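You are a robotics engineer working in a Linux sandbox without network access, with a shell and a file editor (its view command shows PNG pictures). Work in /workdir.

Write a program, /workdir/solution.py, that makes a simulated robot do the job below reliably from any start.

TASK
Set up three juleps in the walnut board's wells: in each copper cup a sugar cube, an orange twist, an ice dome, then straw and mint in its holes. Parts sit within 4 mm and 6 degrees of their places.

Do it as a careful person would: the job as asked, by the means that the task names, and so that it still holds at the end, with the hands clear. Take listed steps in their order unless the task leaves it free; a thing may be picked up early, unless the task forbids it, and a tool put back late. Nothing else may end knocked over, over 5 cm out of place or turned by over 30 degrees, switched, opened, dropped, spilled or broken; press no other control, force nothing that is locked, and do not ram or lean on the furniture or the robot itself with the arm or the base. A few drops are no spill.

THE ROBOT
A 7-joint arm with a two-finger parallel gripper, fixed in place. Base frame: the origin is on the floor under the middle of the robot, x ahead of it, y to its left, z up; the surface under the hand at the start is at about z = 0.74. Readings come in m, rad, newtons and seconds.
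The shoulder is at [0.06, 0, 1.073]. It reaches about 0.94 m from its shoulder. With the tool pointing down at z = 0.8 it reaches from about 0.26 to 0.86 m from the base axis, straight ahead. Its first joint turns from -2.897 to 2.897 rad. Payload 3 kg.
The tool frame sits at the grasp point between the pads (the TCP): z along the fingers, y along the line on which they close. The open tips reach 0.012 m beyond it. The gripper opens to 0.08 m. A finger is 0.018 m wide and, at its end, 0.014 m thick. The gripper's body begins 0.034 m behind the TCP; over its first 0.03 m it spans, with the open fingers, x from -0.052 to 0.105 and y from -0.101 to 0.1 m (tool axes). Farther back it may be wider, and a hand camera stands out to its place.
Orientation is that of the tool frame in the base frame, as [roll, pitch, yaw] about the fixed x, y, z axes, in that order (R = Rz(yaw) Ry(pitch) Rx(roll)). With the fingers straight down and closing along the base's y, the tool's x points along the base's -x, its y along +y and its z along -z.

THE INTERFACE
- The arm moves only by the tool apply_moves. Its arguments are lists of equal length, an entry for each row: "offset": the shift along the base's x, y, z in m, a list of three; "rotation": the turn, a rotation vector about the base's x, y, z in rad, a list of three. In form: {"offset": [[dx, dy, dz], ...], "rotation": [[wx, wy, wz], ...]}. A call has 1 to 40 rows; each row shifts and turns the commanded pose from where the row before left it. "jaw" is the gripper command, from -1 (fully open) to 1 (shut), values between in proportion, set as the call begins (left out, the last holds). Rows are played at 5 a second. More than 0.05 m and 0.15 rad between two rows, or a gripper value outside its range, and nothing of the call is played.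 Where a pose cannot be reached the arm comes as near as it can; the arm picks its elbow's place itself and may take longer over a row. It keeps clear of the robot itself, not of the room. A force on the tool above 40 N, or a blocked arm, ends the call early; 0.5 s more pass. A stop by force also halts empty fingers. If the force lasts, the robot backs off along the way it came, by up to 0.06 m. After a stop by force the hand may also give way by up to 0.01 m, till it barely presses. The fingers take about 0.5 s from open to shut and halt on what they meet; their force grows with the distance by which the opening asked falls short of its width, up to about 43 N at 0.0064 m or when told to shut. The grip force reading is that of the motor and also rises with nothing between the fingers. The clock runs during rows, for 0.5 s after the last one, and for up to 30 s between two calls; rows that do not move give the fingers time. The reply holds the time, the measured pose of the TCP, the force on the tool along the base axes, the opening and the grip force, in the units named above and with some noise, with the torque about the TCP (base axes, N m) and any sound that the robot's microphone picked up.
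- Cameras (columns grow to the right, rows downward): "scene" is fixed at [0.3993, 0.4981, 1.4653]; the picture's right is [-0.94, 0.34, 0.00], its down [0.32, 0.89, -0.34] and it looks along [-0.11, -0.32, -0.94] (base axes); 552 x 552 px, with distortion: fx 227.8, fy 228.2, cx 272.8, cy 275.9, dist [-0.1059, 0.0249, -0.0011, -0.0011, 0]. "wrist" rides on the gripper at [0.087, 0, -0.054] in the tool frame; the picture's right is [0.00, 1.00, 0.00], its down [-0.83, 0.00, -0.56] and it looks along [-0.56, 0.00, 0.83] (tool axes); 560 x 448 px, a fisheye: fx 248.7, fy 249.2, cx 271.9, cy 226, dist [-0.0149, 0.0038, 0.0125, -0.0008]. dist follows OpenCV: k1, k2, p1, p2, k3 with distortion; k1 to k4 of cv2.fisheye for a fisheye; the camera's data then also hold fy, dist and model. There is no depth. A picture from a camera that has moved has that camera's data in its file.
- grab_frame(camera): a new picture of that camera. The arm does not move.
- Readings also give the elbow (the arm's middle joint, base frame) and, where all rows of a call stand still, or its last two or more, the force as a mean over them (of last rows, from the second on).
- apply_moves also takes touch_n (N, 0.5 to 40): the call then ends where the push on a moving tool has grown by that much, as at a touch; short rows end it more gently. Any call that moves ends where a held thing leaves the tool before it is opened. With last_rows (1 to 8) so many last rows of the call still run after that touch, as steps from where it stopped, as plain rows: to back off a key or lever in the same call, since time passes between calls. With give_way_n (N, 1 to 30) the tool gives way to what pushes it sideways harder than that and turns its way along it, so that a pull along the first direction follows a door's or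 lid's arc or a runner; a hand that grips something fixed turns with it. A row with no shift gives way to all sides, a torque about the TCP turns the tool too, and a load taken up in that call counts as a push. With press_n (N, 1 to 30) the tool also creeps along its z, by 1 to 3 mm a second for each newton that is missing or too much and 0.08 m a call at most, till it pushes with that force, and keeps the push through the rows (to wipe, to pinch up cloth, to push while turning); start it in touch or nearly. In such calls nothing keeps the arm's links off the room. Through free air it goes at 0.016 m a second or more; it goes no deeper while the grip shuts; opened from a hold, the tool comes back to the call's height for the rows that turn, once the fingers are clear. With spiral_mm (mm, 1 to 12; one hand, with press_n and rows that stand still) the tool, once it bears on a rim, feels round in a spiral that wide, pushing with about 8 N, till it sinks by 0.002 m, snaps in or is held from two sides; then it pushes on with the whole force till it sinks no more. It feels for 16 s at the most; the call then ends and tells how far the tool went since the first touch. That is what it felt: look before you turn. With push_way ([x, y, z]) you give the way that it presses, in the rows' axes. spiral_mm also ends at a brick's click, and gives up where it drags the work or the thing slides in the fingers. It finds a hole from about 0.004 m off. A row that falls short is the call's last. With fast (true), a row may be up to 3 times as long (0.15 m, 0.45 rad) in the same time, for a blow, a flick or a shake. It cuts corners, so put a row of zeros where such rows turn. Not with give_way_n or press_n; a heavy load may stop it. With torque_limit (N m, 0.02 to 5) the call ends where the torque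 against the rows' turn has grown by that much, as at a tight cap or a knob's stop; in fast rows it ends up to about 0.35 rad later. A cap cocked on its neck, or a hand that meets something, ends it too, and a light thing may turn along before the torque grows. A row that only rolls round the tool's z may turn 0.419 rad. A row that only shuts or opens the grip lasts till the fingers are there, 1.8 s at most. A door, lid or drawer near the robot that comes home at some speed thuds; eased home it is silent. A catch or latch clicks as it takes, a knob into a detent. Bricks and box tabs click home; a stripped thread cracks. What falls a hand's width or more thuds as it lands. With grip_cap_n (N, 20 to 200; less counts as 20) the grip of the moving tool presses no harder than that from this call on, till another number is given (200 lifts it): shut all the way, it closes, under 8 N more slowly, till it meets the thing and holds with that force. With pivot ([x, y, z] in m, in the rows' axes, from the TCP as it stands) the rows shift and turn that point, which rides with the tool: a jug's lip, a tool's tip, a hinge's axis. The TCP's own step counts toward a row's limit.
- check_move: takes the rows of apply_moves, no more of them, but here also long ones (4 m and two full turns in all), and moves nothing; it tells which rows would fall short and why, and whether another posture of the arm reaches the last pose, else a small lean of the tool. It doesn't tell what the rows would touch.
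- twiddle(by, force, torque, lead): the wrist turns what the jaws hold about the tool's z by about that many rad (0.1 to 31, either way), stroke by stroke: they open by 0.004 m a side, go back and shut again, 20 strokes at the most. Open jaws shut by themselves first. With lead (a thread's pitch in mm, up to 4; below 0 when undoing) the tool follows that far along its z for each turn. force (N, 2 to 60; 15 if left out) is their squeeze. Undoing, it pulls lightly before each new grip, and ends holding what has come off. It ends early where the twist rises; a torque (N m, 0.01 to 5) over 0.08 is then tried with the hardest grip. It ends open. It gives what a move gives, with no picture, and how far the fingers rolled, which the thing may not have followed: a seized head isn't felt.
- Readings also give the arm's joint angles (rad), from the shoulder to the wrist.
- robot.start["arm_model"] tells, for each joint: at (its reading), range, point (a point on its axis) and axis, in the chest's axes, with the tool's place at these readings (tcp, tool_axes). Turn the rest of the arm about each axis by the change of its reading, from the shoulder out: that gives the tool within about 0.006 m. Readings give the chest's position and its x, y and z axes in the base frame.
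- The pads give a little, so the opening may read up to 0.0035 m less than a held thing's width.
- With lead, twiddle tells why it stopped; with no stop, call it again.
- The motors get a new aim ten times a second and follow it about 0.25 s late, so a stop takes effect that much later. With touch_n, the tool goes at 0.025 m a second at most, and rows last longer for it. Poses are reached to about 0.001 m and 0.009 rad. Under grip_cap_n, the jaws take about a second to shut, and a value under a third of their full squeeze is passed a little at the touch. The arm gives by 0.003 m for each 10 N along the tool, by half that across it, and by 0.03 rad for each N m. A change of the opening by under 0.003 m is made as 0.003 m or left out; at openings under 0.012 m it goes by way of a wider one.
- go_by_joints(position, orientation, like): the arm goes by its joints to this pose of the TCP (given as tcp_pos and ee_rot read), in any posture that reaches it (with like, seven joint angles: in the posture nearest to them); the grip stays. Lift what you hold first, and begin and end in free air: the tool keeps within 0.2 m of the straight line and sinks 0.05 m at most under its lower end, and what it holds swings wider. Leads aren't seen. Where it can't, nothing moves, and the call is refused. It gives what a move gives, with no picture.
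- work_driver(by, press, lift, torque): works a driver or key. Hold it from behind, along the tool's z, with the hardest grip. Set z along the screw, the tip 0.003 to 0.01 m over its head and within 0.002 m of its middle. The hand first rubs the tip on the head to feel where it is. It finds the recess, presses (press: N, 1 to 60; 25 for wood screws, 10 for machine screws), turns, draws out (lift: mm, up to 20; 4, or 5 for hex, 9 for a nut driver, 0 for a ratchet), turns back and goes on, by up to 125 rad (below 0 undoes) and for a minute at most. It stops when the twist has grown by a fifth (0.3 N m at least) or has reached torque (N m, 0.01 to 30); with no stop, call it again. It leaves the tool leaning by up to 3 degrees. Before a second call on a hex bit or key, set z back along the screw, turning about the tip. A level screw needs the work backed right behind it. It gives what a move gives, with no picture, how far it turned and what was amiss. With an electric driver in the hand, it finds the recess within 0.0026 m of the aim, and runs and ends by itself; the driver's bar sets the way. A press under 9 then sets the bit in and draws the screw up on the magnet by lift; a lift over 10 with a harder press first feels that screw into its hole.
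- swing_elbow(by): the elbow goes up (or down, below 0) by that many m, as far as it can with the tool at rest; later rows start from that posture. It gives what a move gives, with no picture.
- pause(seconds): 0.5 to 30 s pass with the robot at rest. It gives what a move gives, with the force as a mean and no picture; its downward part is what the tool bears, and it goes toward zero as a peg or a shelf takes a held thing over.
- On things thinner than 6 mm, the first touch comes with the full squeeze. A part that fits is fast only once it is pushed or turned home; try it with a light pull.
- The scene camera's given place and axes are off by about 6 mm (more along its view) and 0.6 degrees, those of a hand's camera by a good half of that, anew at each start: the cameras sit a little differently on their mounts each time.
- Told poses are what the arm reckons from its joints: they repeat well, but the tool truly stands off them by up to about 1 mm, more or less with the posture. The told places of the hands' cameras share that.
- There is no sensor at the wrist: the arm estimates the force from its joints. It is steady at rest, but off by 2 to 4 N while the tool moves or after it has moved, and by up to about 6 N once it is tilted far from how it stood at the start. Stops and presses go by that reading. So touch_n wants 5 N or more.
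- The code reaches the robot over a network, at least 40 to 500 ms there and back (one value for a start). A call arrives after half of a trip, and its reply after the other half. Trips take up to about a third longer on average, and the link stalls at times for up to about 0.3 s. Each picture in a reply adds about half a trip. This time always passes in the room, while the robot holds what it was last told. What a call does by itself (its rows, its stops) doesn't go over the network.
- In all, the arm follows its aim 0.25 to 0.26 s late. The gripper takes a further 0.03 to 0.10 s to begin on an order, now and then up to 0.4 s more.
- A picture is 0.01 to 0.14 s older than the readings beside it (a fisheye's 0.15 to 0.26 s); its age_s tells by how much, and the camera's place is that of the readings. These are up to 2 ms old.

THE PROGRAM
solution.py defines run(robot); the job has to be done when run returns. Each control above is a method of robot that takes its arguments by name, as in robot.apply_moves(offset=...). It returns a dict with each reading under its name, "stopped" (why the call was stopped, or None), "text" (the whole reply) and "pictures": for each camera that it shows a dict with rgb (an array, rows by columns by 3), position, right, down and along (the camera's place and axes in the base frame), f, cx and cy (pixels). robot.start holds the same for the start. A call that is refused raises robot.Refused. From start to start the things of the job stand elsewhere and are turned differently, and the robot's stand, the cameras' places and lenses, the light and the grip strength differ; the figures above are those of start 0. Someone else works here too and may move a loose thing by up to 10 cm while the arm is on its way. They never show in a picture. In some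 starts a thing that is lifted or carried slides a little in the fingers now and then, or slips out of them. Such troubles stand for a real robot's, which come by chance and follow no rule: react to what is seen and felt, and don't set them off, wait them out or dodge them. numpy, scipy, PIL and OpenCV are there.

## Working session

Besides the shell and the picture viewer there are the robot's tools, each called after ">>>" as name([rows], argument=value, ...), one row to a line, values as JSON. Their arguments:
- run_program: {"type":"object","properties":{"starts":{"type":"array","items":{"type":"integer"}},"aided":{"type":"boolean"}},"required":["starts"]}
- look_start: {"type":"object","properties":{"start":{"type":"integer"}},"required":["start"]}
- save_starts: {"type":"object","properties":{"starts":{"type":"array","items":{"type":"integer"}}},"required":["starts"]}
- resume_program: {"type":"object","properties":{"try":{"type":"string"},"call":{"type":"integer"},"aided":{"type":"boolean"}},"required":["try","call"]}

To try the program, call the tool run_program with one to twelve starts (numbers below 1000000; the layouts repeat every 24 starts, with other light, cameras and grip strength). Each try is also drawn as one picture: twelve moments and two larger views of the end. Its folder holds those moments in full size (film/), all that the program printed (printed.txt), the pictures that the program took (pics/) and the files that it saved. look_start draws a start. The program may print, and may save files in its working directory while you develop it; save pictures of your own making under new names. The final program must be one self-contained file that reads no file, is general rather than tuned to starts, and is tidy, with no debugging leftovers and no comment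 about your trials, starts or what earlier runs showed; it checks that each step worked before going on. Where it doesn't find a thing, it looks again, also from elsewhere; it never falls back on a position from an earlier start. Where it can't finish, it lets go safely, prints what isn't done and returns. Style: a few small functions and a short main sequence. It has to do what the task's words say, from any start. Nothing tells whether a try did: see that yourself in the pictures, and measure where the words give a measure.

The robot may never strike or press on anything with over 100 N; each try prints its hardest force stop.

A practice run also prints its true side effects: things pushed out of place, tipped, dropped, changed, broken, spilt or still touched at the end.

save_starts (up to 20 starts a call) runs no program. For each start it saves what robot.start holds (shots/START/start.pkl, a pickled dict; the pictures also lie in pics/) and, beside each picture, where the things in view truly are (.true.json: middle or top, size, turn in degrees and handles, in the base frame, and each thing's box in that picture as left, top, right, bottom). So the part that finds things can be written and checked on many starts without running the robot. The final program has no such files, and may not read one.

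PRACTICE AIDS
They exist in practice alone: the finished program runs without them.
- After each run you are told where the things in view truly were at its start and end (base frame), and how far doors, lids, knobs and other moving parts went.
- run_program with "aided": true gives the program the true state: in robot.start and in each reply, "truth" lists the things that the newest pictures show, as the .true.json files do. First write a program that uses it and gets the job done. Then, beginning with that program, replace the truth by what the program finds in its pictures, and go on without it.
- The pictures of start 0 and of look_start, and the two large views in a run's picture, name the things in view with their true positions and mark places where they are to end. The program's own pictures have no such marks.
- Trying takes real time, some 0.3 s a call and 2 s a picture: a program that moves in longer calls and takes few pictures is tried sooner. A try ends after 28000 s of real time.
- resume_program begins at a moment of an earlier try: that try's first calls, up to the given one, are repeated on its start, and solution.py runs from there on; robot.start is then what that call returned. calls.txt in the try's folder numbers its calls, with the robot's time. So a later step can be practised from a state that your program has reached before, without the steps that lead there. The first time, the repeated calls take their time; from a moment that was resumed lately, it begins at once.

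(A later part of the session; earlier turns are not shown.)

>>> run_program(starts=[25,26,27,29,31,32,33,34,35,36,37], aided=true)

```text
start 25: the program ran to its end; ended at 57 s after 36 calls; force stops 0; side effects: none; picture: runs/009_start25/film.png
truly, at the start (base frame, m): walnut serving board middle [0.346, 0.516, 0.751], turned -45.0 degrees; copper julep cup middle [0.128, 0.607, 0.787], turned -133.0 degrees; white sugar cube middle [0.483, 0.354, 0.751], turned -38.0 degrees; orange twist middle [0.52, 0.326, 0.751], turned -44.0 degrees; crushed ice dome middle [0.327, 0.692, 0.784], turned -46.0 degrees; black paper straw middle [0.593, 0.544, 0.808], turned -45.0 degrees; mint stalk middle [0.361, 0.283, 0.749], turned -71.0 degrees; copper julep cup middle [0.327, 0.833, 0.787], turned -37.0 degrees; white sugar cube middle [0.512, 0.391, 0.751], turned -31.0 degrees; orange twist middle [0.548, 0.363, 0.751], turned -38.0 degrees; crushed ice dome middle [0.389, 0.629, 0.784], turned -46.0 degrees; black paper straw middle [0.629, 0.508, 0.808], turned -45.0 degrees; mint stalk middle [0.27, 0.414, 0.749], turned -160.0 degrees; copper julep cup middle [0.433, 0.734, 0.787], turned 125.0 degrees; white sugar cube middle [0.541, 0.428, 0.751], turned -24.0 degrees; orange twist middle [0.577, 0.4, 0.751], turned -32.0 degrees
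truly, at the end (base frame, m): walnut serving board middle [0.346, 0.516, 0.751], turned -45.0 degrees; copper julep cup middle [0.128, 0.607, 0.787], turned -133.0 degrees; white sugar cube middle [0.483, 0.354, 0.751], turned -38.0 degrees; orange twist middle [0.52, 0.326, 0.751], turned -44.0 degrees; crushed ice dome middle [0.327, 0.692, 0.784], turned -46.0 degrees; black paper straw middle [0.593, 0.544, 0.808], turned -45.0 degrees; mint stalk middle [0.361, 0.283, 0.749], turned -71.0 degrees; copper julep cup middle [0.327, 0.833, 0.787], turned -37.0 degrees; white sugar cube middle [0.512, 0.391, 0.751], turned -31.0 degrees; orange twist middle [0.548, 0.363, 0.751], turned -38.0 degrees; crushed ice dome middle [0.389, 0.629, 0.784], turned -46.0 degrees; black paper straw middle [0.629, 0.508, 0.808], turned -45.0 degrees; mint stalk middle [0.27, 0.414, 0.749], turned -160.0 degrees; copper julep cup middle [0.433, 0.734, 0.787], turned 125.0 degrees; white sugar cube middle [0.541, 0.428, 0.751], turned -24.0 degrees; orange twist middle [0.577, 0.4, 0.751], turned -32.0 degrees

start 26: the program ran to its end; ended at 41 s after 36 calls; force stops 0; side effects: none; picture: runs/009_start26/film.png
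truly, at the start (base frame, m): walnut serving board middle [0.28, 0.477, 0.751], turned 135.0 degrees; copper julep cup middle [0.101, 0.602, 0.787], turned -74.0 degrees; white sugar cube middle [0.484, 0.402, 0.751], turned -51.0 degrees; orange twist middle [0.513, 0.366, 0.751], turned -57.0 degrees; crushed ice dome middle [0.344, 0.659, 0.784], turned -31.0 degrees; black paper straw middle [0.629, 0.576, 0.808], turned -53.0 degrees; mint stalk middle [0.58, 0.642, 0.749], turned 135.0 degrees; copper julep cup middle [0.281, 0.756, 0.787], turned -69.0 degrees; white sugar cube middle [0.52, 0.432, 0.751], turned -44.0 degrees; orange twist middle [0.549, 0.396, 0.751], turned -51.0 degrees; crushed ice dome middle [0.42, 0.614, 0.784], turned -31.0 degrees; black paper straw middle [0.659, 0.536, 0.808], turned -53.0 degrees; mint stalk middle [0.533, 0.279, 0.753], turned 124.0 degrees; copper julep cup middle [0.433, 0.812, 0.787], turned 49.0 degrees; white sugar cube middle [0.557, 0.461, 0.751], turned -37.0 degrees; orange twist middle [0.586, 0.425, 0.751], turned -45.0 degrees
truly, at the end (base frame, m): walnut serving board middle [0.28, 0.477, 0.751], turned 135.0 degrees; copper julep cup middle [0.101, 0.602, 0.787], turned -74.0 degrees; white sugar cube middle [0.484, 0.402, 0.751], turned -51.0 degrees; orange twist middle [0.513, 0.366, 0.751], turned -57.0 degrees; crushed ice dome middle [0.344, 0.659, 0.784], turned -31.0 degrees; black paper straw middle [0.629, 0.576, 0.808], turned -53.0 degrees; mint stalk middle [0.58, 0.642, 0.749], turned 135.0 degrees; copper julep cup middle [0.281, 0.756, 0.787], turned -69.0 degrees; white sugar cube middle [0.52, 0.432, 0.751], turned -44.0 degrees; orange twist middle [0.549, 0.396, 0.751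], turned -51.0 degrees; crushed ice dome middle [0.42, 0.614, 0.784], turned -31.0 degrees; black paper straw middle [0.659, 0.536, 0.808], turned -53.0 degrees; mint stalk middle [0.533, 0.279, 0.753], turned 124.0 degrees; copper julep cup middle [0.433, 0.812, 0.787], turned 49.0 degrees; white sugar cube middle [0.557, 0.461, 0.751], turned -37.0 degrees; orange twist middle [0.586, 0.425, 0.751], turned -45.0 degrees

start 27: the program ran to its end; ended at 44 s after 36 calls; force stops 0; side effects: none; picture: runs/009_start27/film.png
truly, at the start (base frame, m): walnut serving board middle [0.522, 0.43, 0.751], turned -46.0 degrees; copper julep cup middle [0.37, 0.58, 0.787], turned 157.0 degrees; white sugar cube middle [0.646, 0.272, 0.751], turned -49.0 degrees; orange twist middle [0.677, 0.237, 0.751], turned -55.0 degrees; crushed ice dome middle [0.53, 0.579, 0.784], turned -43.0 degrees; black paper straw middle [0.812, 0.428, 0.808], turned -51.0 degrees; mint stalk middle [0.684, 0.58, 0.749], turned -104.0 degrees; copper julep cup middle [0.382, 0.378, 0.787], turned -136.0 degrees; white sugar cube middle [0.682, 0.303, 0.751], turned -42.0 degrees; orange twist middle [0.712, 0.268, 0.751], turned -49.0 degrees; crushed ice dome middle [0.594, 0.519, 0.784], turned -43.0 degrees; black paper straw middle [0.844, 0.389, 0.808], turned -51.0 degrees; mint stalk middle [0.487, 0.282, 0.749], turned 0.0 degrees; copper julep cup middle [0.474, 0.717, 0.787], turned -16.0 degrees; white sugar cube middle [0.717, 0.334, 0.751], turned -35.0 degrees; orange twist middle [0.748, 0.299, 0.751], turned -43.0 degrees
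truly, at the end (base frame, m): walnut serving board middle [0.522, 0.43, 0.751], turned -46.0 degrees; copper julep cup middle [0.37, 0.58, 0.787], turned 157.0 degrees; white sugar cube middle [0.646, 0.272, 0.751], turned -49.0 degrees; orange twist middle [0.677, 0.237, 0.751], turned -55.0 degrees; crushed ice dome middle [0.53, 0.579, 0.784], turned -43.0 degrees; black paper straw middle [0.812, 0.428, 0.808], turned -51.0 degrees; mint stalk middle [0.684, 0.58, 0.749], turned -104.0 degrees; copper julep cup middle [0.382, 0.378, 0.787], turned -136.0 degrees; white sugar cube middle [0.682, 0.303, 0.751], turned -42.0 degrees; orange twist middle [0.712, 0.268, 0.751], turned -49.0 degrees; crushed ice dome middle [0.594, 0.519, 0.784], turned -43.0 degrees; black paper straw middle [0.844, 0.389, 0.808], turned -51.0 degrees; mint stalk middle [0.487, 0.282, 0.749], turned 0.0 degrees; copper julep cup middle [0.474, 0.717, 0.787], turned -16.0 degrees; white sugar cube middle [0.717, 0.334, 0.751], turned -35.0 degrees; orange twist middle [0.748, 0.299, 0.751], turned -43.0 degrees

start 29: the program ran to its end; ended at 42 s after 36 calls; force stops 0; side effects: none; picture: runs/009_start29/film.png
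truly, at the start (base frame, m): walnut serving board middle [0.562, 0.126, 0.751], turned -89.0 degrees; copper julep cup middle [0.521, 0.361, 0.787], turned -82.0 degrees; white sugar cube middle [0.55, -0.085, 0.751], turned -87.0 degrees; orange twist middle [0.552, -0.131, 0.751], turned -93.0 degrees; crushed ice dome middle [0.68, 0.223, 0.784], turned -90.0 degrees; black paper straw middle [0.757, -0.06, 0.808], turned -85.0 degrees; mint stalk middle [0.389, 0.132, 0.749], turned -152.0 degrees; copper julep cup middle [0.606, 0.339, 0.787], turned -86.0 degrees; white sugar cube middle [0.596, -0.083, 0.751], turned -80.0 degrees; orange twist middle [0.599, -0.128, 0.751], turned -87.0 degrees; crushed ice dome middle [0.68, 0.135, 0.784], turned -90.0 degrees; black paper straw middle [0.762, -0.109, 0.808], turned -85.0 degrees; mint stalk middle [0.754, 0.01, 0.754], turned 42.0 degrees; copper julep cup middle [0.745, 0.345, 0.787], turned -84.0 degrees; white sugar cube middle [0.643, -0.08, 0.751], turned -73.0 degrees; orange twist middle [0.646, -0.126, 0.751], turned -81.0 degrees
truly, at the end (base frame, m): walnut serving board middle [0.562, 0.126, 0.751], turned -89.0 degrees; copper julep cup middle [0.521, 0.361, 0.787], turned -82.0 degrees; white sugar cube middle [0.55, -0.085, 0.751], turned -87.0 degrees; orange twist middle [0.552, -0.131, 0.751], turned -93.0 degrees; crushed ice dome middle [0.68, 0.223, 0.784], turned -90.0 degrees; black paper straw middle [0.757, -0.06, 0.808], turned -85.0 degrees; mint stalk middle [0.389, 0.132, 0.749], turned -152.0 degrees; copper julep cup middle [0.606, 0.339, 0.787], turned -86.0 degrees; white sugar cube middle [0.596, -0.083, 0.751], turned -80.0 degrees; orange twist middle [0.599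, -0.128, 0.751], turned -87.0 degrees; crushed ice dome middle [0.68, 0.135, 0.784], turned -90.0 degrees; black paper straw middle [0.762, -0.109, 0.808], turned -85.0 degrees; mint stalk middle [0.754, 0.01, 0.754], turned 42.0 degrees; copper julep cup middle [0.745, 0.345, 0.787], turned -84.0 degrees; white sugar cube middle [0.643, -0.08, 0.751], turned -73.0 degrees; orange twist middle [0.646, -0.126, 0.751], turned -81.0 degrees

start 31: the program ran to its end; ended at 40 s after 36 calls; force stops 0; side effects: none; picture: runs/009_start31/film.png
truly, at the start (base frame, m): walnut serving board middle [0.456, 0.103, 0.751], turned -179.0 degrees; copper julep cup middle [0.491, 0.297, 0.787], turned 166.0 degrees; white sugar cube middle [0.546, -0.044, 0.751], turned -90.0 degrees; orange twist middle [0.546, -0.09, 0.751], turned -96.0 degrees; crushed ice dome middle [0.68, 0.273, 0.784], turned -90.0 degrees; black paper straw middle [0.785, -0.009, 0.808], turned -91.0 degrees; mint stalk middle [0.759, 0.082, 0.752], turned -75.0 degrees; copper julep cup middle [0.52, 0.401, 0.787], turned -146.0 degrees; white sugar cube middle [0.593, -0.044, 0.751], turned -83.0 degrees; orange twist middle [0.593, -0.09, 0.751], turned -90.0 degrees; crushed ice dome middle [0.68, 0.185, 0.784], turned -90.0 degrees; black paper straw middle [0.784, -0.059, 0.808], turned -91.0 degrees; mint stalk middle [0.663, 0.035, 0.749], turned -113.0 degrees; copper julep cup middle [0.714, 0.409, 0.787], turned 86.0 degrees; white sugar cube middle [0.64, -0.044, 0.751], turned -76.0 degrees; orange twist middle [0.64, -0.09, 0.751], turned -84.0 degrees
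truly, at the end (base frame, m): walnut serving board middle [0.456, 0.103, 0.751], turned -179.0 degrees; copper julep cup middle [0.491, 0.297, 0.787], turned 166.0 degrees; white sugar cube middle [0.546, -0.044, 0.751], turned -90.0 degrees; orange twist middle [0.546, -0.09, 0.751], turned -96.0 degrees; crushed ice dome middle [0.68, 0.273, 0.784], turned -90.0 degrees; black paper straw middle [0.785, -0.009, 0.808], turned -91.0 degrees; mint stalk middle [0.759, 0.082, 0.752], turned -75.0 degrees; copper julep cup middle [0.52, 0.401, 0.787], turned -146.0 degrees; white sugar cube middle [0.593, -0.044, 0.751], turned -83.0 degrees; orange twist middle [0.593, -0.09, 0.751], turned -90.0 degrees; crushed ice dome middle [0.68, 0.185, 0.784], turned -90.0 degrees; black paper straw middle [0.784, -0.059, 0.808], turned -91.0 degrees; mint stalk middle [0.663, 0.035, 0.749], turned -113.0 degrees; copper julep cup middle [0.714, 0.409, 0.787], turned 86.0 degrees; white sugar cube middle [0.64, -0.044, 0.751], turned -76.0 degrees; orange twist middle [0.64, -0.09, 0.751], turned -84.0 degrees

start 32: the program ran to its end; ended at 45 s after 36 calls; force stops 0; side effects: none; picture: runs/009_start32/film.png
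truly, at the start (base frame, m): walnut serving board middle [0.427, 0.016, 0.751], turned 169.0 degrees; copper julep cup middle [0.416, 0.203, 0.787], turned 150.0 degrees; white sugar cube middle [0.568, -0.122, 0.751], turned -92.0 degrees; orange twist middle [0.566, -0.168, 0.751], turned -98.0 degrees; crushed ice dome middle [0.669, 0.18, 0.784], turned -87.0 degrees; black paper straw middle [0.769, -0.107, 0.808], turned -80.0 degrees; mint stalk middle [0.431, -0.156, 0.749], turned -161.0 degrees; copper julep cup middle [0.524, 0.185, 0.787], turned -70.0 degrees; white sugar cube middle [0.615, -0.123, 0.751], turned -85.0 degrees; orange twist middle [0.613, -0.169, 0.751], turned -92.0 degrees; crushed ice dome middle [0.673, 0.092, 0.784], turned -87.0 degrees; black paper straw middle [0.778, -0.156, 0.808], turned -80.0 degrees; mint stalk middle [0.767, 0.191, 0.749], turned 113.0 degrees; copper julep cup middle [0.743, 0.339, 0.787], turned 39.0 degrees; white sugar cube middle [0.662, -0.125, 0.751], turned -78.0 degrees; orange twist middle [0.66, -0.171, 0.751], turned -86.0 degrees
truly, at the end (base frame, m): walnut serving board middle [0.427, 0.016, 0.751], turned 169.0 degrees; copper julep cup middle [0.416, 0.203, 0.787], turned 150.0 degrees; white sugar cube middle [0.568, -0.122, 0.751], turned -92.0 degrees; orange twist middle [0.566, -0.168, 0.751], turned -98.0 degrees; crushed ice dome middle [0.669, 0.18, 0.784], turned -87.0 degrees; black paper straw middle [0.769, -0.107, 0.808], turned -80.0 degrees; mint stalk middle [0.431, -0.156, 0.749], turned -161.0 degrees; copper julep cup middle [0.524, 0.185, 0.787], turned -70.0 degrees; white sugar cube middle [0.615, -0.123, 0.751], turned -85.0 degrees; orange twist middle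 [0.613, -0.169, 0.751], turned -92.0 degrees; crushed ice dome middle [0.673, 0.092, 0.784], turned -87.0 degrees; black paper straw middle [0.778, -0.156, 0.808], turned -80.0 degrees; mint stalk middle [0.767, 0.191, 0.749], turned 113.0 degrees; copper julep cup middle [0.743, 0.339, 0.787], turned 39.0 degrees; white sugar cube middle [0.662, -0.125, 0.751], turned -78.0 degrees; orange twist middle [0.66, -0.171, 0.751], turned -86.0 degrees

start 33: the program ran to its end; ended at 39 s after 36 calls; force stops 0; side effects: none; picture: runs/009_start33/film.png
truly, at the start (base frame, m): walnut serving board middle [0.249, 0.427, 0.751], turned -2.0 degrees; copper julep cup middle [0.072, 0.625, 0.787], turned -43.0 degrees; white sugar cube middle [0.467, 0.365, 0.751], turned -45.0 degrees; orange twist middle [0.499, 0.332, 0.751], turned -51.0 degrees; crushed ice dome middle [0.343, 0.682, 0.784], turned -47.0 degrees; black paper straw middle [0.601, 0.537, 0.808], turned -49.0 degrees; mint stalk middle [0.528, 0.638, 0.749], turned 48.0 degrees; copper julep cup middle [0.239, 0.719, 0.787], turned -47.0 degrees; white sugar cube middle [0.5, 0.398, 0.751], turned -38.0 degrees; orange twist middle [0.532, 0.366, 0.751], turned -45.0 degrees; crushed ice dome middle [0.403, 0.618, 0.784], turned -47.0 degrees; black paper straw middle [0.634, 0.499, 0.808], turned -49.0 degrees; mint stalk middle [0.364, 0.29, 0.749], turned 164.0 degrees; copper julep cup middle [0.308, 0.775, 0.787], turned -59.0 degrees; white sugar cube middle [0.533, 0.431, 0.751], turned -31.0 degrees; orange twist middle [0.566, 0.399, 0.751], turned -39.0 degrees
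truly, at the end (base frame, m): walnut serving board middle [0.249, 0.427, 0.751], turned -2.0 degrees; copper julep cup middle [0.072, 0.625, 0.787], turned -43.0 degrees; white sugar cube middle [0.467, 0.365, 0.751], turned -45.0 degrees; orange twist middle [0.499, 0.332, 0.751], turned -51.0 degrees; crushed ice dome middle [0.343, 0.682, 0.784], turned -47.0 degrees; black paper straw middle [0.601, 0.537, 0.808], turned -49.0 degrees; mint stalk middle [0.528, 0.638, 0.749], turned 48.0 degrees; copper julep cup middle [0.239, 0.719, 0.787], turned -47.0 degrees; white sugar cube middle [0.5, 0.398, 0.751], turned -38.0 degrees; orange twist middle [0.532, 0.366, 0.751], turned -45.0 degrees; crushed ice dome middle [0.403, 0.618, 0.784], turned -47.0 degrees; black paper straw middle [0.634, 0.499, 0.808], turned -49.0 degrees; mint stalk middle [0.364, 0.29, 0.749], turned 164.0 degrees; copper julep cup middle [0.308, 0.775, 0.787], turned -59.0 degrees; white sugar cube middle [0.533, 0.431, 0.751], turned -31.0 degrees; orange twist middle [0.566, 0.399, 0.751], turned -39.0 degrees

start 34: the program ran to its end; ended at 43 s after 36 calls; force stops 0; side effects: none; picture: runs/009_start34/film.png
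truly, at the start (base frame, m): walnut serving board middle [0.461, 0.079, 0.751], turned 7.0 degrees; copper julep cup middle [0.528, 0.343, 0.787], turned 29.0 degrees; white sugar cube middle [0.55, -0.063, 0.751], turned -86.0 degrees; orange twist middle [0.553, -0.109, 0.751], turned -92.0 degrees; crushed ice dome middle [0.68, 0.223, 0.784], turned -90.0 degrees; black paper straw middle [0.77, -0.058, 0.808], turned -82.0 degrees; mint stalk middle [0.59, 0.252, 0.749], turned -61.0 degrees; copper julep cup middle [0.443, 0.244, 0.787], turned 143.0 degrees; white sugar cube middle [0.597, -0.06, 0.751], turned -79.0 degrees; orange twist middle [0.6, -0.106, 0.751], turned -86.0 degrees; crushed ice dome middle [0.68, 0.135, 0.784], turned -90.0 degrees; black paper straw middle [0.777, -0.108, 0.808], turned -82.0 degrees; mint stalk middle [0.402, -0.078, 0.749], turned -89.0 degrees; copper julep cup middle [0.777, 0.204, 0.787], turned 91.0 degrees; white sugar cube middle [0.644, -0.057, 0.751], turned -72.0 degrees; orange twist middle [0.647, -0.103, 0.751], turned -80.0 degrees
truly, at the end (base frame, m): walnut serving board middle [0.461, 0.079, 0.751], turned 7.0 degrees; copper julep cup middle [0.528, 0.343, 0.787], turned 29.0 degrees; white sugar cube middle [0.55, -0.063, 0.751], turned -86.0 degrees; orange twist middle [0.553, -0.109, 0.751], turned -92.0 degrees; crushed ice dome middle [0.68, 0.223, 0.784], turned -90.0 degrees; black paper straw middle [0.77, -0.058, 0.808], turned -82.0 degrees; mint stalk middle [0.59, 0.252, 0.749], turned -61.0 degrees; copper julep cup middle [0.443, 0.244, 0.787], turned 143.0 degrees; white sugar cube middle [0.597, -0.06, 0.751], turned -79.0 degrees; orange twist middle [0.6, -0.106, 0.751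], turned -86.0 degrees; crushed ice dome middle [0.68, 0.135, 0.784], turned -90.0 degrees; black paper straw middle [0.777, -0.108, 0.808], turned -82.0 degrees; mint stalk middle [0.402, -0.078, 0.749], turned -89.0 degrees; copper julep cup middle [0.777, 0.204, 0.787], turned 91.0 degrees; white sugar cube middle [0.644, -0.057, 0.751], turned -72.0 degrees; orange twist middle [0.647, -0.103, 0.751], turned -80.0 degrees

start 35: the program ran to its end; ended at 40 s after 36 calls; force stops 0; side effects: none; picture: runs/009_start35/film.png
truly, at the start (base frame, m): walnut serving board middle [0.391, 0.549, 0.751], turned -44.0 degrees; copper julep cup middle [0.152, 0.554, 0.787], turned -23.0 degrees; white sugar cube middle [0.503, 0.392, 0.751], turned -44.0 degrees; orange twist middle [0.536, 0.36, 0.751], turned -50.0 degrees; crushed ice dome middle [0.394, 0.709, 0.784], turned -45.0 degrees; black paper straw middle [0.653, 0.576, 0.808], turned -44.0 degrees; mint stalk middle [0.597, 0.617, 0.754], turned 86.0 degrees; copper julep cup middle [0.261, 0.509, 0.787], turned 10.0 degrees; white sugar cube middle [0.536, 0.426, 0.751], turned -37.0 degrees; orange twist middle [0.569, 0.393, 0.751], turned -44.0 degrees; crushed ice dome middle [0.456, 0.647, 0.784], turned -45.0 degrees; black paper straw middle [0.69, 0.541, 0.808], turned -44.0 degrees; mint stalk middle [0.655, 0.44, 0.753], turned -135.0 degrees; copper julep cup middle [0.22, 0.706, 0.787], turned 44.0 degrees; white sugar cube middle [0.569, 0.459, 0.751], turned -30.0 degrees; orange twist middle [0.602, 0.427, 0.751], turned -38.0 degrees
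truly, at the end (base frame, m): walnut serving board middle [0.391, 0.549, 0.751], turned -44.0 degrees; copper julep cup middle [0.152, 0.554, 0.787], turned -23.0 degrees; white sugar cube middle [0.503, 0.392, 0.751], turned -44.0 degrees; orange twist middle [0.536, 0.36, 0.751], turned -50.0 degrees; crushed ice dome middle [0.394, 0.709, 0.784], turned -45.0 degrees; black paper straw middle [0.653, 0.576, 0.808], turned -44.0 degrees; mint stalk middle [0.597, 0.617, 0.754], turned 86.0 degrees; copper julep cup middle [0.261, 0.509, 0.787], turned 10.0 degrees; white sugar cube middle [0.536, 0.426, 0.751], turned -37.0 degrees; orange twist middle [0.569, 0.393, 0.751], turned -44.0 degrees; crushed ice dome middle [0.456, 0.647, 0.784], turned -45.0 degrees; black paper straw middle [0.69, 0.541, 0.808], turned -44.0 degrees; mint stalk middle [0.655, 0.44, 0.753], turned -135.0 degrees; copper julep cup middle [0.22, 0.706, 0.787], turned 44.0 degrees; white sugar cube middle [0.569, 0.459, 0.751], turned -30.0 degrees; orange twist middle [0.602, 0.427, 0.751], turned -38.0 degrees

start 36: the program ran to its end; ended at 45 s after 36 calls; force stops 0; side effects: none; picture: runs/009_start36/film.png
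truly, at the start (base frame, m): walnut serving board middle [0.369, 0.46, 0.751], turned -48.0 degrees; copper julep cup middle [0.191, 0.61, 0.787], turned -102.0 degrees; white sugar cube middle [0.509, 0.341, 0.751], turned -45.0 degrees; orange twist middle [0.541, 0.309, 0.751], turned -51.0 degrees; crushed ice dome middle [0.404, 0.636, 0.784], turned -51.0 degrees; black paper straw middle [0.657, 0.493, 0.808], turned -48.0 degrees; mint stalk middle [0.461, 0.72, 0.749], turned 40.0 degrees; copper julep cup middle [0.271, 0.686, 0.787], turned 142.0 degrees; white sugar cube middle [0.542, 0.375, 0.751], turned -38.0 degrees; orange twist middle [0.574, 0.342, 0.751], turned -45.0 degrees; crushed ice dome middle [0.46, 0.568, 0.784], turned -51.0 degrees; black paper straw middle [0.69, 0.456, 0.808], turned -48.0 degrees; mint stalk middle [0.379, 0.28, 0.749], turned -123.0 degrees; copper julep cup middle [0.346, 0.784, 0.787], turned 22.0 degrees; white sugar cube middle [0.575, 0.408, 0.751], turned -31.0 degrees; orange twist middle [0.607, 0.375, 0.751], turned -39.0 degrees
truly, at the end (base frame, m): walnut serving board middle [0.369, 0.46, 0.751], turned -48.0 degrees; copper julep cup middle [0.191, 0.61, 0.787], turned -102.0 degrees; white sugar cube middle [0.509, 0.341, 0.751], turned -45.0 degrees; orange twist middle [0.541, 0.309, 0.751], turned -51.0 degrees; crushed ice dome middle [0.404, 0.636, 0.784], turned -51.0 degrees; black paper straw middle [0.657, 0.493, 0.808], turned -48.0 degrees; mint stalk middle [0.461, 0.72, 0.749], turned 40.0 degrees; copper julep cup middle [0.271, 0.686, 0.787], turned 142.0 degrees; white sugar cube middle [0.542, 0.375, 0.751], turned -38.0 degrees; orange twist middle [0.574, 0.342, 0.751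], turned -45.0 degrees; crushed ice dome middle [0.46, 0.568, 0.784], turned -51.0 degrees; black paper straw middle [0.69, 0.456, 0.808], turned -48.0 degrees; mint stalk middle [0.379, 0.28, 0.749], turned -123.0 degrees; copper julep cup middle [0.346, 0.784, 0.787], turned 22.0 degrees; white sugar cube middle [0.575, 0.408, 0.751], turned -31.0 degrees; orange twist middle [0.607, 0.375, 0.751], turned -39.0 degrees

start 37: the program ran to its end; ended at 41 s after 36 calls; force stops 0; side effects: none; picture: runs/009_start37/film.png
truly, at the start (base frame, m): walnut serving board middle [0.2, 0.469, 0.751], turned -131.0 degrees; copper julep cup middle [0.132, 0.613, 0.787], turned -85.0 degrees; white sugar cube middle [0.417, 0.364, 0.751], turned -42.0 degrees; orange twist middle [0.451, 0.333, 0.751], turned -48.0 degrees; crushed ice dome middle [0.322, 0.706, 0.784], turned -49.0 degrees; black paper straw middle [0.575, 0.582, 0.808], turned -39.0 degrees; mint stalk middle [0.294, 0.389, 0.749], turned 150.0 degrees; copper julep cup middle [0.174, 0.754, 0.787], turned -22.0 degrees; white sugar cube middle [0.448, 0.399, 0.751], turned -35.0 degrees; orange twist middle [0.482, 0.368, 0.751], turned -42.0 degrees; crushed ice dome middle [0.38, 0.64, 0.784], turned -49.0 degrees; black paper straw middle [0.614, 0.551, 0.808], turned -39.0 degrees; mint stalk middle [0.414, 0.718, 0.749], turned -125.0 degrees; copper julep cup middle [0.261, 0.804, 0.787], turned -130.0 degrees; white sugar cube middle [0.48, 0.433, 0.751], turned -28.0 degrees; orange twist middle [0.514, 0.402, 0.751], turned -36.0 degrees
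truly, at the end (base frame, m): walnut serving board middle [0.2, 0.469, 0.751], turned -131.0 degrees; copper julep cup middle [0.132, 0.613, 0.787], turned -85.0 degrees; white sugar cube middle [0.417, 0.364, 0.751], turned -42.0 degrees; orange twist middle [0.451, 0.333, 0.751], turned -48.0 degrees; crushed ice dome middle [0.322, 0.706, 0.784], turned -49.0 degrees; black paper straw middle [0.575, 0.582, 0.808], turned -39.0 degrees; mint stalk middle [0.294, 0.389, 0.749], turned 150.0 degrees; copper julep cup middle [0.174, 0.754, 0.787], turned -22.0 degrees; white sugar cube middle [0.448, 0.399, 0.751], turned -35.0 degrees; orange twist middle [0.482, 0.368, 0.751], turned -42.0 degrees; crushed ice dome middle [0.38, 0.64, 0.784], turned -49.0 degrees; black paper straw middle [0.614, 0.551, 0.808], turned -39.0 degrees; mint stalk middle [0.414, 0.718, 0.749], turned -125.0 degrees; copper julep cup middle [0.261, 0.804, 0.787], turned -130.0 degrees; white sugar cube middle [0.48, 0.433, 0.751], turned -28.0 degrees; orange twist middle [0.514, 0.402, 0.751], turned -36.0 degrees
```

>>> run_program(starts=[38,39,40,41,42,43,44,45,46,47], aided=true)

```text
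start 38: the program ran to its end; ended at 41 s after 36 calls; force stops 0; side effects: none; picture: runs/010_start38/film.png
truly, at the start (base frame, m): walnut serving board middle [0.34, 0.497, 0.751], turned -44.0 degrees; copper julep cup middle [0.211, 0.687, 0.787], turned 23.0 degrees; white sugar cube middle [0.519, 0.393, 0.751], turned -41.0 degrees; orange twist middle [0.554, 0.362, 0.751], turned -47.0 degrees; crushed ice dome middle [0.394, 0.709, 0.784], turned -45.0 degrees; black paper straw middle [0.651, 0.561, 0.808], turned -46.0 degrees; mint stalk middle [0.338, 0.322, 0.749], turned 71.0 degrees; copper julep cup middle [0.29, 0.739, 0.787], turned 148.0 degrees; white sugar cube middle [0.55, 0.428, 0.751], turned -34.0 degrees; orange twist middle [0.585, 0.397, 0.751], turned -41.0 degrees; crushed ice dome middle [0.456, 0.647, 0.784], turned -45.0 degrees; black paper straw middle [0.685, 0.525, 0.808], turned -46.0 degrees; mint stalk middle [0.467, 0.243, 0.749], turned -22.0 degrees; copper julep cup middle [0.353, 0.827, 0.787], turned 87.0 degrees; white sugar cube middle [0.581, 0.463, 0.751], turned -27.0 degrees; orange twist middle [0.616, 0.432, 0.751], turned -35.0 degrees
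truly, at the end (base frame, m): walnut serving board middle [0.34, 0.497, 0.751], turned -44.0 degrees; copper julep cup middle [0.211, 0.687, 0.787], turned 23.0 degrees; white sugar cube middle [0.519, 0.393, 0.751], turned -41.0 degrees; orange twist middle [0.554, 0.362, 0.751], turned -47.0 degrees; crushed ice dome middle [0.394, 0.709, 0.784], turned -45.0 degrees; black paper straw middle [0.651, 0.561, 0.808], turned -46.0 degrees; mint stalk middle [0.338, 0.322, 0.749], turned 71.0 degrees; copper julep cup middle [0.29, 0.739, 0.787], turned 148.0 degrees; white sugar cube middle [0.55, 0.428, 0.751], turned -34.0 degrees; orange twist middle [0.585, 0.397, 0.751], turned -41.0 degrees; crushed ice dome middle [0.456, 0.647, 0.784], turned -45.0 degrees; black paper straw middle [0.685, 0.525, 0.808], turned -46.0 degrees; mint stalk middle [0.467, 0.243, 0.749], turned -22.0 degrees; copper julep cup middle [0.353, 0.827, 0.787], turned 87.0 degrees; white sugar cube middle [0.581, 0.463, 0.751], turned -27.0 degrees; orange twist middle [0.616, 0.432, 0.751], turned -35.0 degrees

start 39: the program ran to its end; ended at 47 s after 36 calls; force stops 0; side effects: none; picture: runs/010_start39/film.png
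truly, at the start (base frame, m): walnut serving board middle [0.562, 0.17, 0.751], turned -89.0 degrees; copper julep cup middle [0.733, 0.383, 0.787], turned -68.0 degrees; white sugar cube middle [0.555, -0.009, 0.751], turned -92.0 degrees; orange twist middle [0.553, -0.055, 0.751], turned -98.0 degrees; crushed ice dome middle [0.676, 0.275, 0.784], turned -88.0 degrees; black paper straw middle [0.767, 0.007, 0.808], turned -94.0 degrees; mint stalk middle [0.449, -0.069, 0.749], turned 178.0 degrees; copper julep cup middle [0.614, 0.375, 0.787], turned 14.0 degrees; white sugar cube middle [0.602, -0.011, 0.751], turned -85.0 degrees; orange twist middle [0.6, -0.057, 0.751], turned -92.0 degrees; crushed ice dome middle [0.68, 0.187, 0.784], turned -88.0 degrees; black paper straw middle [0.764, -0.043, 0.808], turned -94.0 degrees; mint stalk middle [0.42, 0.144, 0.749], turned 3.0 degrees; copper julep cup middle [0.428, 0.324, 0.787], turned -38.0 degrees; white sugar cube middle [0.649, -0.012, 0.751], turned -78.0 degrees; orange twist middle [0.647, -0.058, 0.751], turned -86.0 degrees
truly, at the end (base frame, m): walnut serving board middle [0.562, 0.17, 0.751], turned -89.0 degrees; copper julep cup middle [0.733, 0.383, 0.787], turned -68.0 degrees; white sugar cube middle [0.555, -0.009, 0.751], turned -92.0 degrees; orange twist middle [0.553, -0.055, 0.751], turned -98.0 degrees; crushed ice dome middle [0.676, 0.275, 0.784], turned -88.0 degrees; black paper straw middle [0.767, 0.007, 0.808], turned -94.0 degrees; mint stalk middle [0.449, -0.069, 0.749], turned 178.0 degrees; copper julep cup middle [0.614, 0.375, 0.787], turned 14.0 degrees; white sugar cube middle [0.602, -0.011, 0.751], turned -85.0 degrees; orange twist middle [0.6,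 -0.057, 0.751], turned -92.0 degrees; crushed ice dome middle [0.68, 0.187, 0.784], turned -88.0 degrees; black paper straw middle [0.764, -0.043, 0.808], turned -94.0 degrees; mint stalk middle [0.42, 0.144, 0.749], turned 3.0 degrees; copper julep cup middle [0.428, 0.324, 0.787], turned -38.0 degrees; white sugar cube middle [0.649, -0.012, 0.751], turned -78.0 degrees; orange twist middle [0.647, -0.058, 0.751], turned -86.0 degrees

start 40: the program ran to its end; ended at 50 s after 36 calls; force stops 0; side effects: none; picture: runs/010_start40/film.png
truly, at the start (base frame, m): walnut serving board middle [0.459, 0.295, 0.751], turned 13.0 degrees; copper julep cup middle [0.539, 0.426, 0.787], turned 93.0 degrees; white sugar cube middle [0.428, 0.16, 0.751], turned -123.0 degrees; orange twist middle [0.404, 0.121, 0.751], turned -129.0 degrees; crushed ice dome middle [0.68, 0.373, 0.784], turned -90.0 degrees; black paper straw middle [0.766, 0.111, 0.808], turned -88.0 degrees; mint stalk middle [0.397, -0.01, 0.749], turned -106.0 degrees; copper julep cup middle [0.417, 0.438, 0.787], turned 51.0 degrees; white sugar cube middle [0.468, 0.134, 0.751], turned -116.0 degrees; orange twist middle [0.443, 0.096, 0.751], turned -123.0 degrees; crushed ice dome middle [0.68, 0.285, 0.784], turned -90.0 degrees; black paper straw middle [0.768, 0.061, 0.808], turned -88.0 degrees; mint stalk middle [0.788, 0.221, 0.763], turned -3.0 degrees; copper julep cup middle [0.665, 0.492, 0.787], turned -36.0 degrees; white sugar cube middle [0.508, 0.109, 0.751], turned -109.0 degrees; orange twist middle [0.483, 0.07, 0.751], turned -117.0 degrees
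truly, at the end (base frame, m): walnut serving board middle [0.459, 0.295, 0.751], turned 13.0 degrees; copper julep cup middle [0.539, 0.426, 0.787], turned 93.0 degrees; white sugar cube middle [0.428, 0.16, 0.751], turned -123.0 degrees; crushed ice dome middle [0.68, 0.373, 0.784], turned -90.0 degrees; black paper straw middle [0.766, 0.111, 0.808], turned -88.0 degrees; mint stalk middle [0.397, -0.01, 0.749], turned -106.0 degrees; copper julep cup middle [0.417, 0.438, 0.787], turned 51.0 degrees; orange twist middle [0.443, 0.096, 0.751], turned -123.0 degrees; crushed ice dome middle [0.68, 0.285, 0.784], turned -90.0 degrees; black paper straw middle [0.768, 0.061, 0.808], turned -88.0 degrees; mint stalk middle [0.788, 0.221, 0.763], turned -3.0 degrees; copper julep cup middle [0.665, 0.492, 0.787], turned -36.0 degrees; white sugar cube middle [0.508, 0.109, 0.751], turned -109.0 degrees; orange twist middle [0.483, 0.07, 0.751], turned -117.0 degrees; crushed ice dome middle [0.68, 0.197, 0.784], turned -90.0 degrees; black paper straw middle [0.77, 0.011, 0.808], turned -88.0 degrees

start 41: the program ran to its end; ended at 41 s after 36 calls; force stops 0; side effects: none; picture: runs/010_start41/film.png
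truly, at the start (base frame, m): walnut serving board middle [0.56, 0.12, 0.751], turned -90.0 degrees; copper julep cup middle [0.612, 0.33, 0.787], turned -146.0 degrees; white sugar cube middle [0.484, -0.078, 0.751], turned -96.0 degrees; orange twist middle [0.479, -0.124, 0.751], turned -102.0 degrees; crushed ice dome middle [0.68, 0.223, 0.784], turned -90.0 degrees; black paper straw middle [0.776, -0.057, 0.808], turned -85.0 degrees; mint stalk middle [0.436, 0.128, 0.749], turned -136.0 degrees; copper julep cup middle [0.779, 0.131, 0.787], turned -84.0 degrees; white sugar cube middle [0.53, -0.084, 0.751], turned -89.0 degrees; orange twist middle [0.525, -0.129, 0.751], turned -96.0 degrees; crushed ice dome middle [0.68, 0.135, 0.784], turned -90.0 degrees; black paper straw middle [0.78, -0.107, 0.808], turned -85.0 degrees; mint stalk middle [0.788, 0.234, 0.749], turned 28.0 degrees; copper julep cup middle [0.717, 0.347, 0.787], turned 100.0 degrees; white sugar cube middle [0.577, -0.089, 0.751], turned -82.0 degrees; orange twist middle [0.572, -0.135, 0.751], turned -90.0 degrees
truly, at the end (base frame, m): walnut serving board middle [0.56, 0.12, 0.751], turned -90.0 degrees; copper julep cup middle [0.612, 0.33, 0.787], turned -146.0 degrees; white sugar cube middle [0.484, -0.078, 0.751], turned -96.0 degrees; orange twist middle [0.479, -0.124, 0.751], turned -102.0 degrees; crushed ice dome middle [0.68, 0.223, 0.784], turned -90.0 degrees; black paper straw middle [0.776, -0.057, 0.808], turned -85.0 degrees; mint stalk middle [0.436, 0.128, 0.749], turned -136.0 degrees; copper julep cup middle [0.779, 0.131, 0.787], turned -84.0 degrees; white sugar cube middle [0.53, -0.084, 0.751], turned -89.0 degrees; orange twist middle [0.525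, -0.129, 0.751], turned -96.0 degrees; crushed ice dome middle [0.68, 0.135, 0.784], turned -90.0 degrees; black paper straw middle [0.78, -0.107, 0.808], turned -85.0 degrees; mint stalk middle [0.788, 0.234, 0.749], turned 28.0 degrees; copper julep cup middle [0.717, 0.347, 0.787], turned 100.0 degrees; white sugar cube middle [0.577, -0.089, 0.751], turned -82.0 degrees; orange twist middle [0.572, -0.135, 0.751], turned -90.0 degrees

start 42: the program ran to its end; ended at 45 s after 36 calls; force stops 0; side effects: none; picture: runs/010_start42/film.png
truly, at the start (base frame, m): walnut serving board middle [0.55, 0.13, 0.751], turned -93.0 degrees; copper julep cup middle [0.421, 0.214, 0.787], turned 40.0 degrees; white sugar cube middle [0.553, -0.07, 0.751], turned -82.0 degrees; orange twist middle [0.56, -0.115, 0.751], turned -88.0 degrees; crushed ice dome middle [0.68, 0.223, 0.784], turned -90.0 degrees; black paper straw middle [0.77, -0.065, 0.808], turned -84.0 degrees; mint stalk middle [0.412, 0.033, 0.749], turned 12.0 degrees; copper julep cup middle [0.628, 0.338, 0.787], turned 4.0 degrees; white sugar cube middle [0.6, -0.063, 0.751], turned -75.0 degrees; orange twist middle [0.607, -0.109, 0.751], turned -82.0 degrees; crushed ice dome middle [0.68, 0.135, 0.784], turned -90.0 degrees; black paper straw middle [0.775, -0.114, 0.808], turned -84.0 degrees; mint stalk middle [0.627, -0.16, 0.749], turned -83.0 degrees; copper julep cup middle [0.742, 0.36, 0.787], turned 143.0 degrees; white sugar cube middle [0.646, -0.056, 0.751], turned -68.0 degrees; orange twist middle [0.653, -0.102, 0.751], turned -76.0 degrees
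truly, at the end (base frame, m): walnut serving board middle [0.55, 0.13, 0.751], turned -93.0 degrees; copper julep cup middle [0.421, 0.214, 0.787], turned 40.0 degrees; white sugar cube middle [0.553, -0.07, 0.751], turned -82.0 degrees; orange twist middle [0.56, -0.115, 0.751], turned -88.0 degrees; crushed ice dome middle [0.68, 0.223, 0.784], turned -90.0 degrees; black paper straw middle [0.77, -0.065, 0.808], turned -84.0 degrees; mint stalk middle [0.412, 0.033, 0.749], turned 12.0 degrees; copper julep cup middle [0.628, 0.338, 0.787], turned 4.0 degrees; white sugar cube middle [0.6, -0.063, 0.751], turned -75.0 degrees; orange twist middle [0.607, -0.109, 0.751], turned -82.0 degrees; crushed ice dome middle [0.68, 0.135, 0.784], turned -90.0 degrees; black paper straw middle [0.775, -0.114, 0.808], turned -84.0 degrees; mint stalk middle [0.627, -0.16, 0.749], turned -83.0 degrees; copper julep cup middle [0.742, 0.36, 0.787], turned 143.0 degrees; white sugar cube middle [0.646, -0.056, 0.751], turned -68.0 degrees; orange twist middle [0.653, -0.102, 0.751], turned -76.0 degrees

start 43: the program ran to its end; ended at 42 s after 36 calls; force stops 0; side effects: none; picture: runs/010_start43/film.png
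truly, at the start (base frame, m): walnut serving board middle [0.462, 0.257, 0.751], turned 0.0 degrees; copper julep cup middle [0.569, 0.497, 0.787], turned 114.0 degrees; white sugar cube middle [0.43, 0.125, 0.751], turned -83.0 degrees; orange twist middle [0.436, 0.079, 0.751], turned -89.0 degrees; crushed ice dome middle [0.677, 0.408, 0.784], turned -92.0 degrees; black paper straw middle [0.762, 0.13, 0.808], turned -88.0 degrees; mint stalk middle [0.752, 0.284, 0.749], turned 175.0 degrees; copper julep cup middle [0.453, 0.427, 0.787], turned 20.0 degrees; white sugar cube middle [0.476, 0.13, 0.751], turned -76.0 degrees; orange twist middle [0.482, 0.085, 0.751], turned -83.0 degrees; crushed ice dome middle [0.675, 0.32, 0.784], turned -92.0 degrees; black paper straw middle [0.764, 0.08, 0.808], turned -88.0 degrees; mint stalk middle [0.796, 0.246, 0.749], turned 154.0 degrees; copper julep cup middle [0.766, 0.547, 0.787], turned -10.0 degrees; white sugar cube middle [0.523, 0.136, 0.751], turned -69.0 degrees; orange twist middle [0.529, 0.091, 0.751], turned -77.0 degrees
truly, at the end (base frame, m): walnut serving board middle [0.462, 0.257, 0.751], turned 0.0 degrees; copper julep cup middle [0.569, 0.497, 0.787], turned 114.0 degrees; white sugar cube middle [0.43, 0.125, 0.751], turned -83.0 degrees; orange twist middle [0.436, 0.079, 0.751], turned -89.0 degrees; crushed ice dome middle [0.677, 0.408, 0.784], turned -92.0 degrees; black paper straw middle [0.762, 0.13, 0.808], turned -88.0 degrees; mint stalk middle [0.752, 0.284, 0.749], turned 175.0 degrees; copper julep cup middle [0.453, 0.427, 0.787], turned 20.0 degrees; white sugar cube middle [0.476, 0.13, 0.751], turned -76.0 degrees; orange twist middle [0.482, 0.085, 0.751],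 turned -83.0 degrees; crushed ice dome middle [0.675, 0.32, 0.784], turned -92.0 degrees; black paper straw middle [0.764, 0.08, 0.808], turned -88.0 degrees; mint stalk middle [0.796, 0.246, 0.749], turned 154.0 degrees; copper julep cup middle [0.766, 0.547, 0.787], turned -10.0 degrees; white sugar cube middle [0.523, 0.136, 0.751], turned -69.0 degrees; orange twist middle [0.529, 0.091, 0.751], turned -77.0 degrees

start 44: the program ran to its end; ended at 40 s after 36 calls; force stops 0; side effects: none; picture: runs/010_start44/film.png
truly, at the start (base frame, m): walnut serving board middle [0.255, 0.532, 0.751], turned 161.0 degrees; copper julep cup middle [0.044, 0.486, 0.787], turned 68.0 degrees; white sugar cube middle [0.453, 0.473, 0.751], turned 3.0 degrees; orange twist middle [0.499, 0.475, 0.751], turned -3.0 degrees; crushed ice dome middle [0.177, 0.68, 0.784], turned 0.0 degrees; black paper straw middle [0.449, 0.748, 0.808], turned 4.0 degrees; mint stalk middle [0.584, 0.439, 0.749], turned 10.0 degrees; copper julep cup middle [0.054, 0.649, 0.787], turned 4.0 degrees; white sugar cube middle [0.451, 0.52, 0.751], turned 10.0 degrees; orange twist middle [0.496, 0.522, 0.751], turned 3.0 degrees; crushed ice dome middle [0.265, 0.68, 0.784], turned 0.0 degrees; black paper straw middle [0.499, 0.751, 0.808], turned 4.0 degrees; mint stalk middle [0.188, 0.774, 0.749], turned 81.0 degrees; copper julep cup middle [0.003, 0.738, 0.787], turned -26.0 degrees; white sugar cube middle [0.448, 0.567, 0.751], turned 17.0 degrees; orange twist middle [0.494, 0.569, 0.751], turned 9.0 degrees
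truly, at the end (base frame, m): walnut serving board middle [0.255, 0.532, 0.751], turned 161.0 degrees; copper julep cup middle [0.044, 0.486, 0.787], turned 68.0 degrees; white sugar cube middle [0.453, 0.473, 0.751], turned 3.0 degrees; orange twist middle [0.499, 0.475, 0.751], turned -3.0 degrees; crushed ice dome middle [0.177, 0.68, 0.784], turned 0.0 degrees; black paper straw middle [0.449, 0.748, 0.808], turned 4.0 degrees; mint stalk middle [0.584, 0.439, 0.749], turned 10.0 degrees; copper julep cup middle [0.054, 0.649, 0.787], turned 4.0 degrees; white sugar cube middle [0.451, 0.52, 0.751], turned 10.0 degrees; orange twist middle [0.496, 0.522, 0.751], turned 3.0 degrees; crushed ice dome middle [0.265, 0.68, 0.784], turned 0.0 degrees; black paper straw middle [0.499, 0.751, 0.808], turned 4.0 degrees; mint stalk middle [0.188, 0.774, 0.749], turned 81.0 degrees; copper julep cup middle [0.003, 0.738, 0.787], turned -26.0 degrees; white sugar cube middle [0.448, 0.567, 0.751], turned 17.0 degrees; orange twist middle [0.494, 0.569, 0.751], turned 9.0 degrees

start 45: the program ran to its end; ended at 52 s after 36 calls; force stops 0; side effects: none; picture: runs/010_start45/film.png
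truly, at the start (base frame, m): walnut serving board middle [0.242, 0.483, 0.751], turned -136.0 degrees; copper julep cup middle [0.075, 0.714, 0.787], turned -167.0 degrees; white sugar cube middle [0.382, 0.447, 0.751], turned -38.0 degrees; orange twist middle [0.419, 0.419, 0.751], turned -44.0 degrees; crushed ice dome middle [0.296, 0.766, 0.784], turned -52.0 degrees; black paper straw middle [0.523, 0.614, 0.808], turned -45.0 degrees; mint stalk middle [0.569, 0.483, 0.749], turned 124.0 degrees; copper julep cup middle [0.144, 0.612, 0.787], turned -55.0 degrees; white sugar cube middle [0.411, 0.484, 0.751], turned -31.0 degrees; orange twist middle [0.447, 0.456, 0.751], turned -38.0 degrees; crushed ice dome middle [0.35, 0.697, 0.784], turned -52.0 degrees; black paper straw middle [0.558, 0.579, 0.808], turned -45.0 degrees; mint stalk middle [0.255, 0.667, 0.749], turned -152.0 degrees; copper julep cup middle [0.226, 0.823, 0.787], turned 46.0 degrees; white sugar cube middle [0.44, 0.521, 0.751], turned -24.0 degrees; orange twist middle [0.476, 0.493, 0.751], turned -32.0 degrees
truly, at the end (base frame, m): walnut serving board middle [0.242, 0.483, 0.751], turned -136.0 degrees; copper julep cup middle [0.075, 0.714, 0.787], turned -167.0 degrees; white sugar cube middle [0.382, 0.447, 0.751], turned -38.0 degrees; orange twist middle [0.419, 0.419, 0.751], turned -44.0 degrees; crushed ice dome middle [0.296, 0.766, 0.784], turned -52.0 degrees; black paper straw middle [0.523, 0.614, 0.808], turned -45.0 degrees; mint stalk middle [0.569, 0.483, 0.749], turned 124.0 degrees; copper julep cup middle [0.144, 0.612, 0.787], turned -55.0 degrees; white sugar cube middle [0.411, 0.484, 0.751], turned -31.0 degrees; orange twist middle [0.447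, 0.456, 0.751], turned -38.0 degrees; crushed ice dome middle [0.35, 0.697, 0.784], turned -52.0 degrees; black paper straw middle [0.558, 0.579, 0.808], turned -45.0 degrees; mint stalk middle [0.255, 0.667, 0.749], turned -152.0 degrees; copper julep cup middle [0.226, 0.823, 0.787], turned 46.0 degrees; white sugar cube middle [0.44, 0.521, 0.751], turned -24.0 degrees; orange twist middle [0.476, 0.493, 0.751], turned -32.0 degrees

start 46: the program ran to its end; ended at 43 s after 36 calls; force stops 0; side effects: none; picture: runs/010_start46/film.png
truly, at the start (base frame, m): walnut serving board middle [0.443, 0.13, 0.751], turned -10.0 degrees; copper julep cup middle [0.441, 0.283, 0.787], turned 163.0 degrees; white sugar cube middle [0.577, -0.135, 0.751], turned -92.0 degrees; orange twist middle [0.576, -0.181, 0.751], turned -98.0 degrees; crushed ice dome middle [0.679, 0.188, 0.784], turned -89.0 degrees; black paper straw middle [0.793, -0.059, 0.808], turned -92.0 degrees; mint stalk middle [0.504, -0.022, 0.749], turned -16.0 degrees; copper julep cup middle [0.621, 0.284, 0.787], turned 36.0 degrees; white sugar cube middle [0.624, -0.136, 0.751], turned -85.0 degrees; orange twist middle [0.623, -0.182, 0.751], turned -92.0 degrees; crushed ice dome middle [0.679, 0.1, 0.784], turned -89.0 degrees; black paper straw middle [0.792, -0.109, 0.808], turned -92.0 degrees; mint stalk middle [0.762, 0.078, 0.749], turned 29.0 degrees; copper julep cup middle [0.739, 0.335, 0.787], turned -169.0 degrees; white sugar cube middle [0.671, -0.137, 0.751], turned -78.0 degrees; orange twist middle [0.67, -0.183, 0.751], turned -86.0 degrees
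truly, at the end (base frame, m): walnut serving board middle [0.443, 0.13, 0.751], turned -10.0 degrees; copper julep cup middle [0.441, 0.283, 0.787], turned 163.0 degrees; white sugar cube middle [0.577, -0.135, 0.751], turned -92.0 degrees; orange twist middle [0.576, -0.181, 0.751], turned -98.0 degrees; crushed ice dome middle [0.679, 0.188, 0.784], turned -89.0 degrees; black paper straw middle [0.793, -0.059, 0.808], turned -92.0 degrees; mint stalk middle [0.504, -0.022, 0.749], turned -16.0 degrees; copper julep cup middle [0.621, 0.284, 0.787], turned 36.0 degrees; white sugar cube middle [0.624, -0.136, 0.751], turned -85.0 degrees; orange twist middle [0.623, -0.182, 0.751], turned -92.0 degrees; crushed ice dome middle [0.679, 0.1, 0.784], turned -89.0 degrees; black paper straw middle [0.792, -0.109, 0.808], turned -92.0 degrees; mint stalk middle [0.762, 0.078, 0.749], turned 29.0 degrees; copper julep cup middle [0.739, 0.335, 0.787], turned -169.0 degrees; white sugar cube middle [0.671, -0.137, 0.751], turned -78.0 degrees; orange twist middle [0.67, -0.183, 0.751], turned -86.0 degrees

start 47: the program ran to its end; ended at 40 s after 36 calls; force stops 0; side effects: none; picture: runs/010_start47/film.png
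truly, at the start (base frame, m): walnut serving board middle [0.429, 0.045, 0.751], turned -178.0 degrees; copper julep cup middle [0.457, 0.179, 0.787], turned -110.0 degrees; white sugar cube middle [0.557, -0.11, 0.751], turned -97.0 degrees; orange twist middle [0.551, -0.155, 0.751], turned -103.0 degrees; crushed ice dome middle [0.681, 0.176, 0.784], turned -93.0 degrees; black paper straw middle [0.765, -0.116, 0.808], turned -89.0 degrees; mint stalk middle [0.786, 0.133, 0.749], turned -153.0 degrees; copper julep cup middle [0.567, 0.297, 0.787], turned -145.0 degrees; white sugar cube middle [0.604, -0.116, 0.751], turned -90.0 degrees; orange twist middle [0.598, -0.161, 0.751], turned -97.0 degrees; crushed ice dome middle [0.677, 0.088, 0.784], turned -93.0 degrees; black paper straw middle [0.765, -0.166, 0.808], turned -89.0 degrees; mint stalk middle [0.503, -0.1, 0.758], turned -103.0 degrees; copper julep cup middle [0.742, 0.298, 0.787], turned -98.0 degrees; white sugar cube middle [0.65, -0.121, 0.751], turned -83.0 degrees; orange twist middle [0.644, -0.167, 0.751], turned -91.0 degrees
truly, at the end (base frame, m): walnut serving board middle [0.429, 0.045, 0.751], turned -178.0 degrees; copper julep cup middle [0.457, 0.179, 0.787], turned -110.0 degrees; white sugar cube middle [0.557, -0.11, 0.751], turned -97.0 degrees; orange twist middle [0.551, -0.155, 0.751], turned -103.0 degrees; crushed ice dome middle [0.681, 0.176, 0.784], turned -93.0 degrees; black paper straw middle [0.765, -0.116, 0.808], turned -89.0 degrees; mint stalk middle [0.786, 0.133, 0.749], turned -153.0 degrees; copper julep cup middle [0.567, 0.297, 0.787], turned -145.0 degrees; white sugar cube middle [0.604, -0.116, 0.751], turned -90.0 degrees; orange twist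 middle [0.598, -0.161, 0.751], turned -97.0 degrees; crushed ice dome middle [0.677, 0.088, 0.784], turned -93.0 degrees; black paper straw middle [0.765, -0.166, 0.808], turned -89.0 degrees; mint stalk middle [0.503, -0.1, 0.758], turned -103.0 degrees; copper julep cup middle [0.742, 0.298, 0.787], turned -98.0 degrees; white sugar cube middle [0.65, -0.121, 0.751], turned -83.0 degrees; orange twist middle [0.644, -0.167, 0.751], turned -91.0 degrees
```

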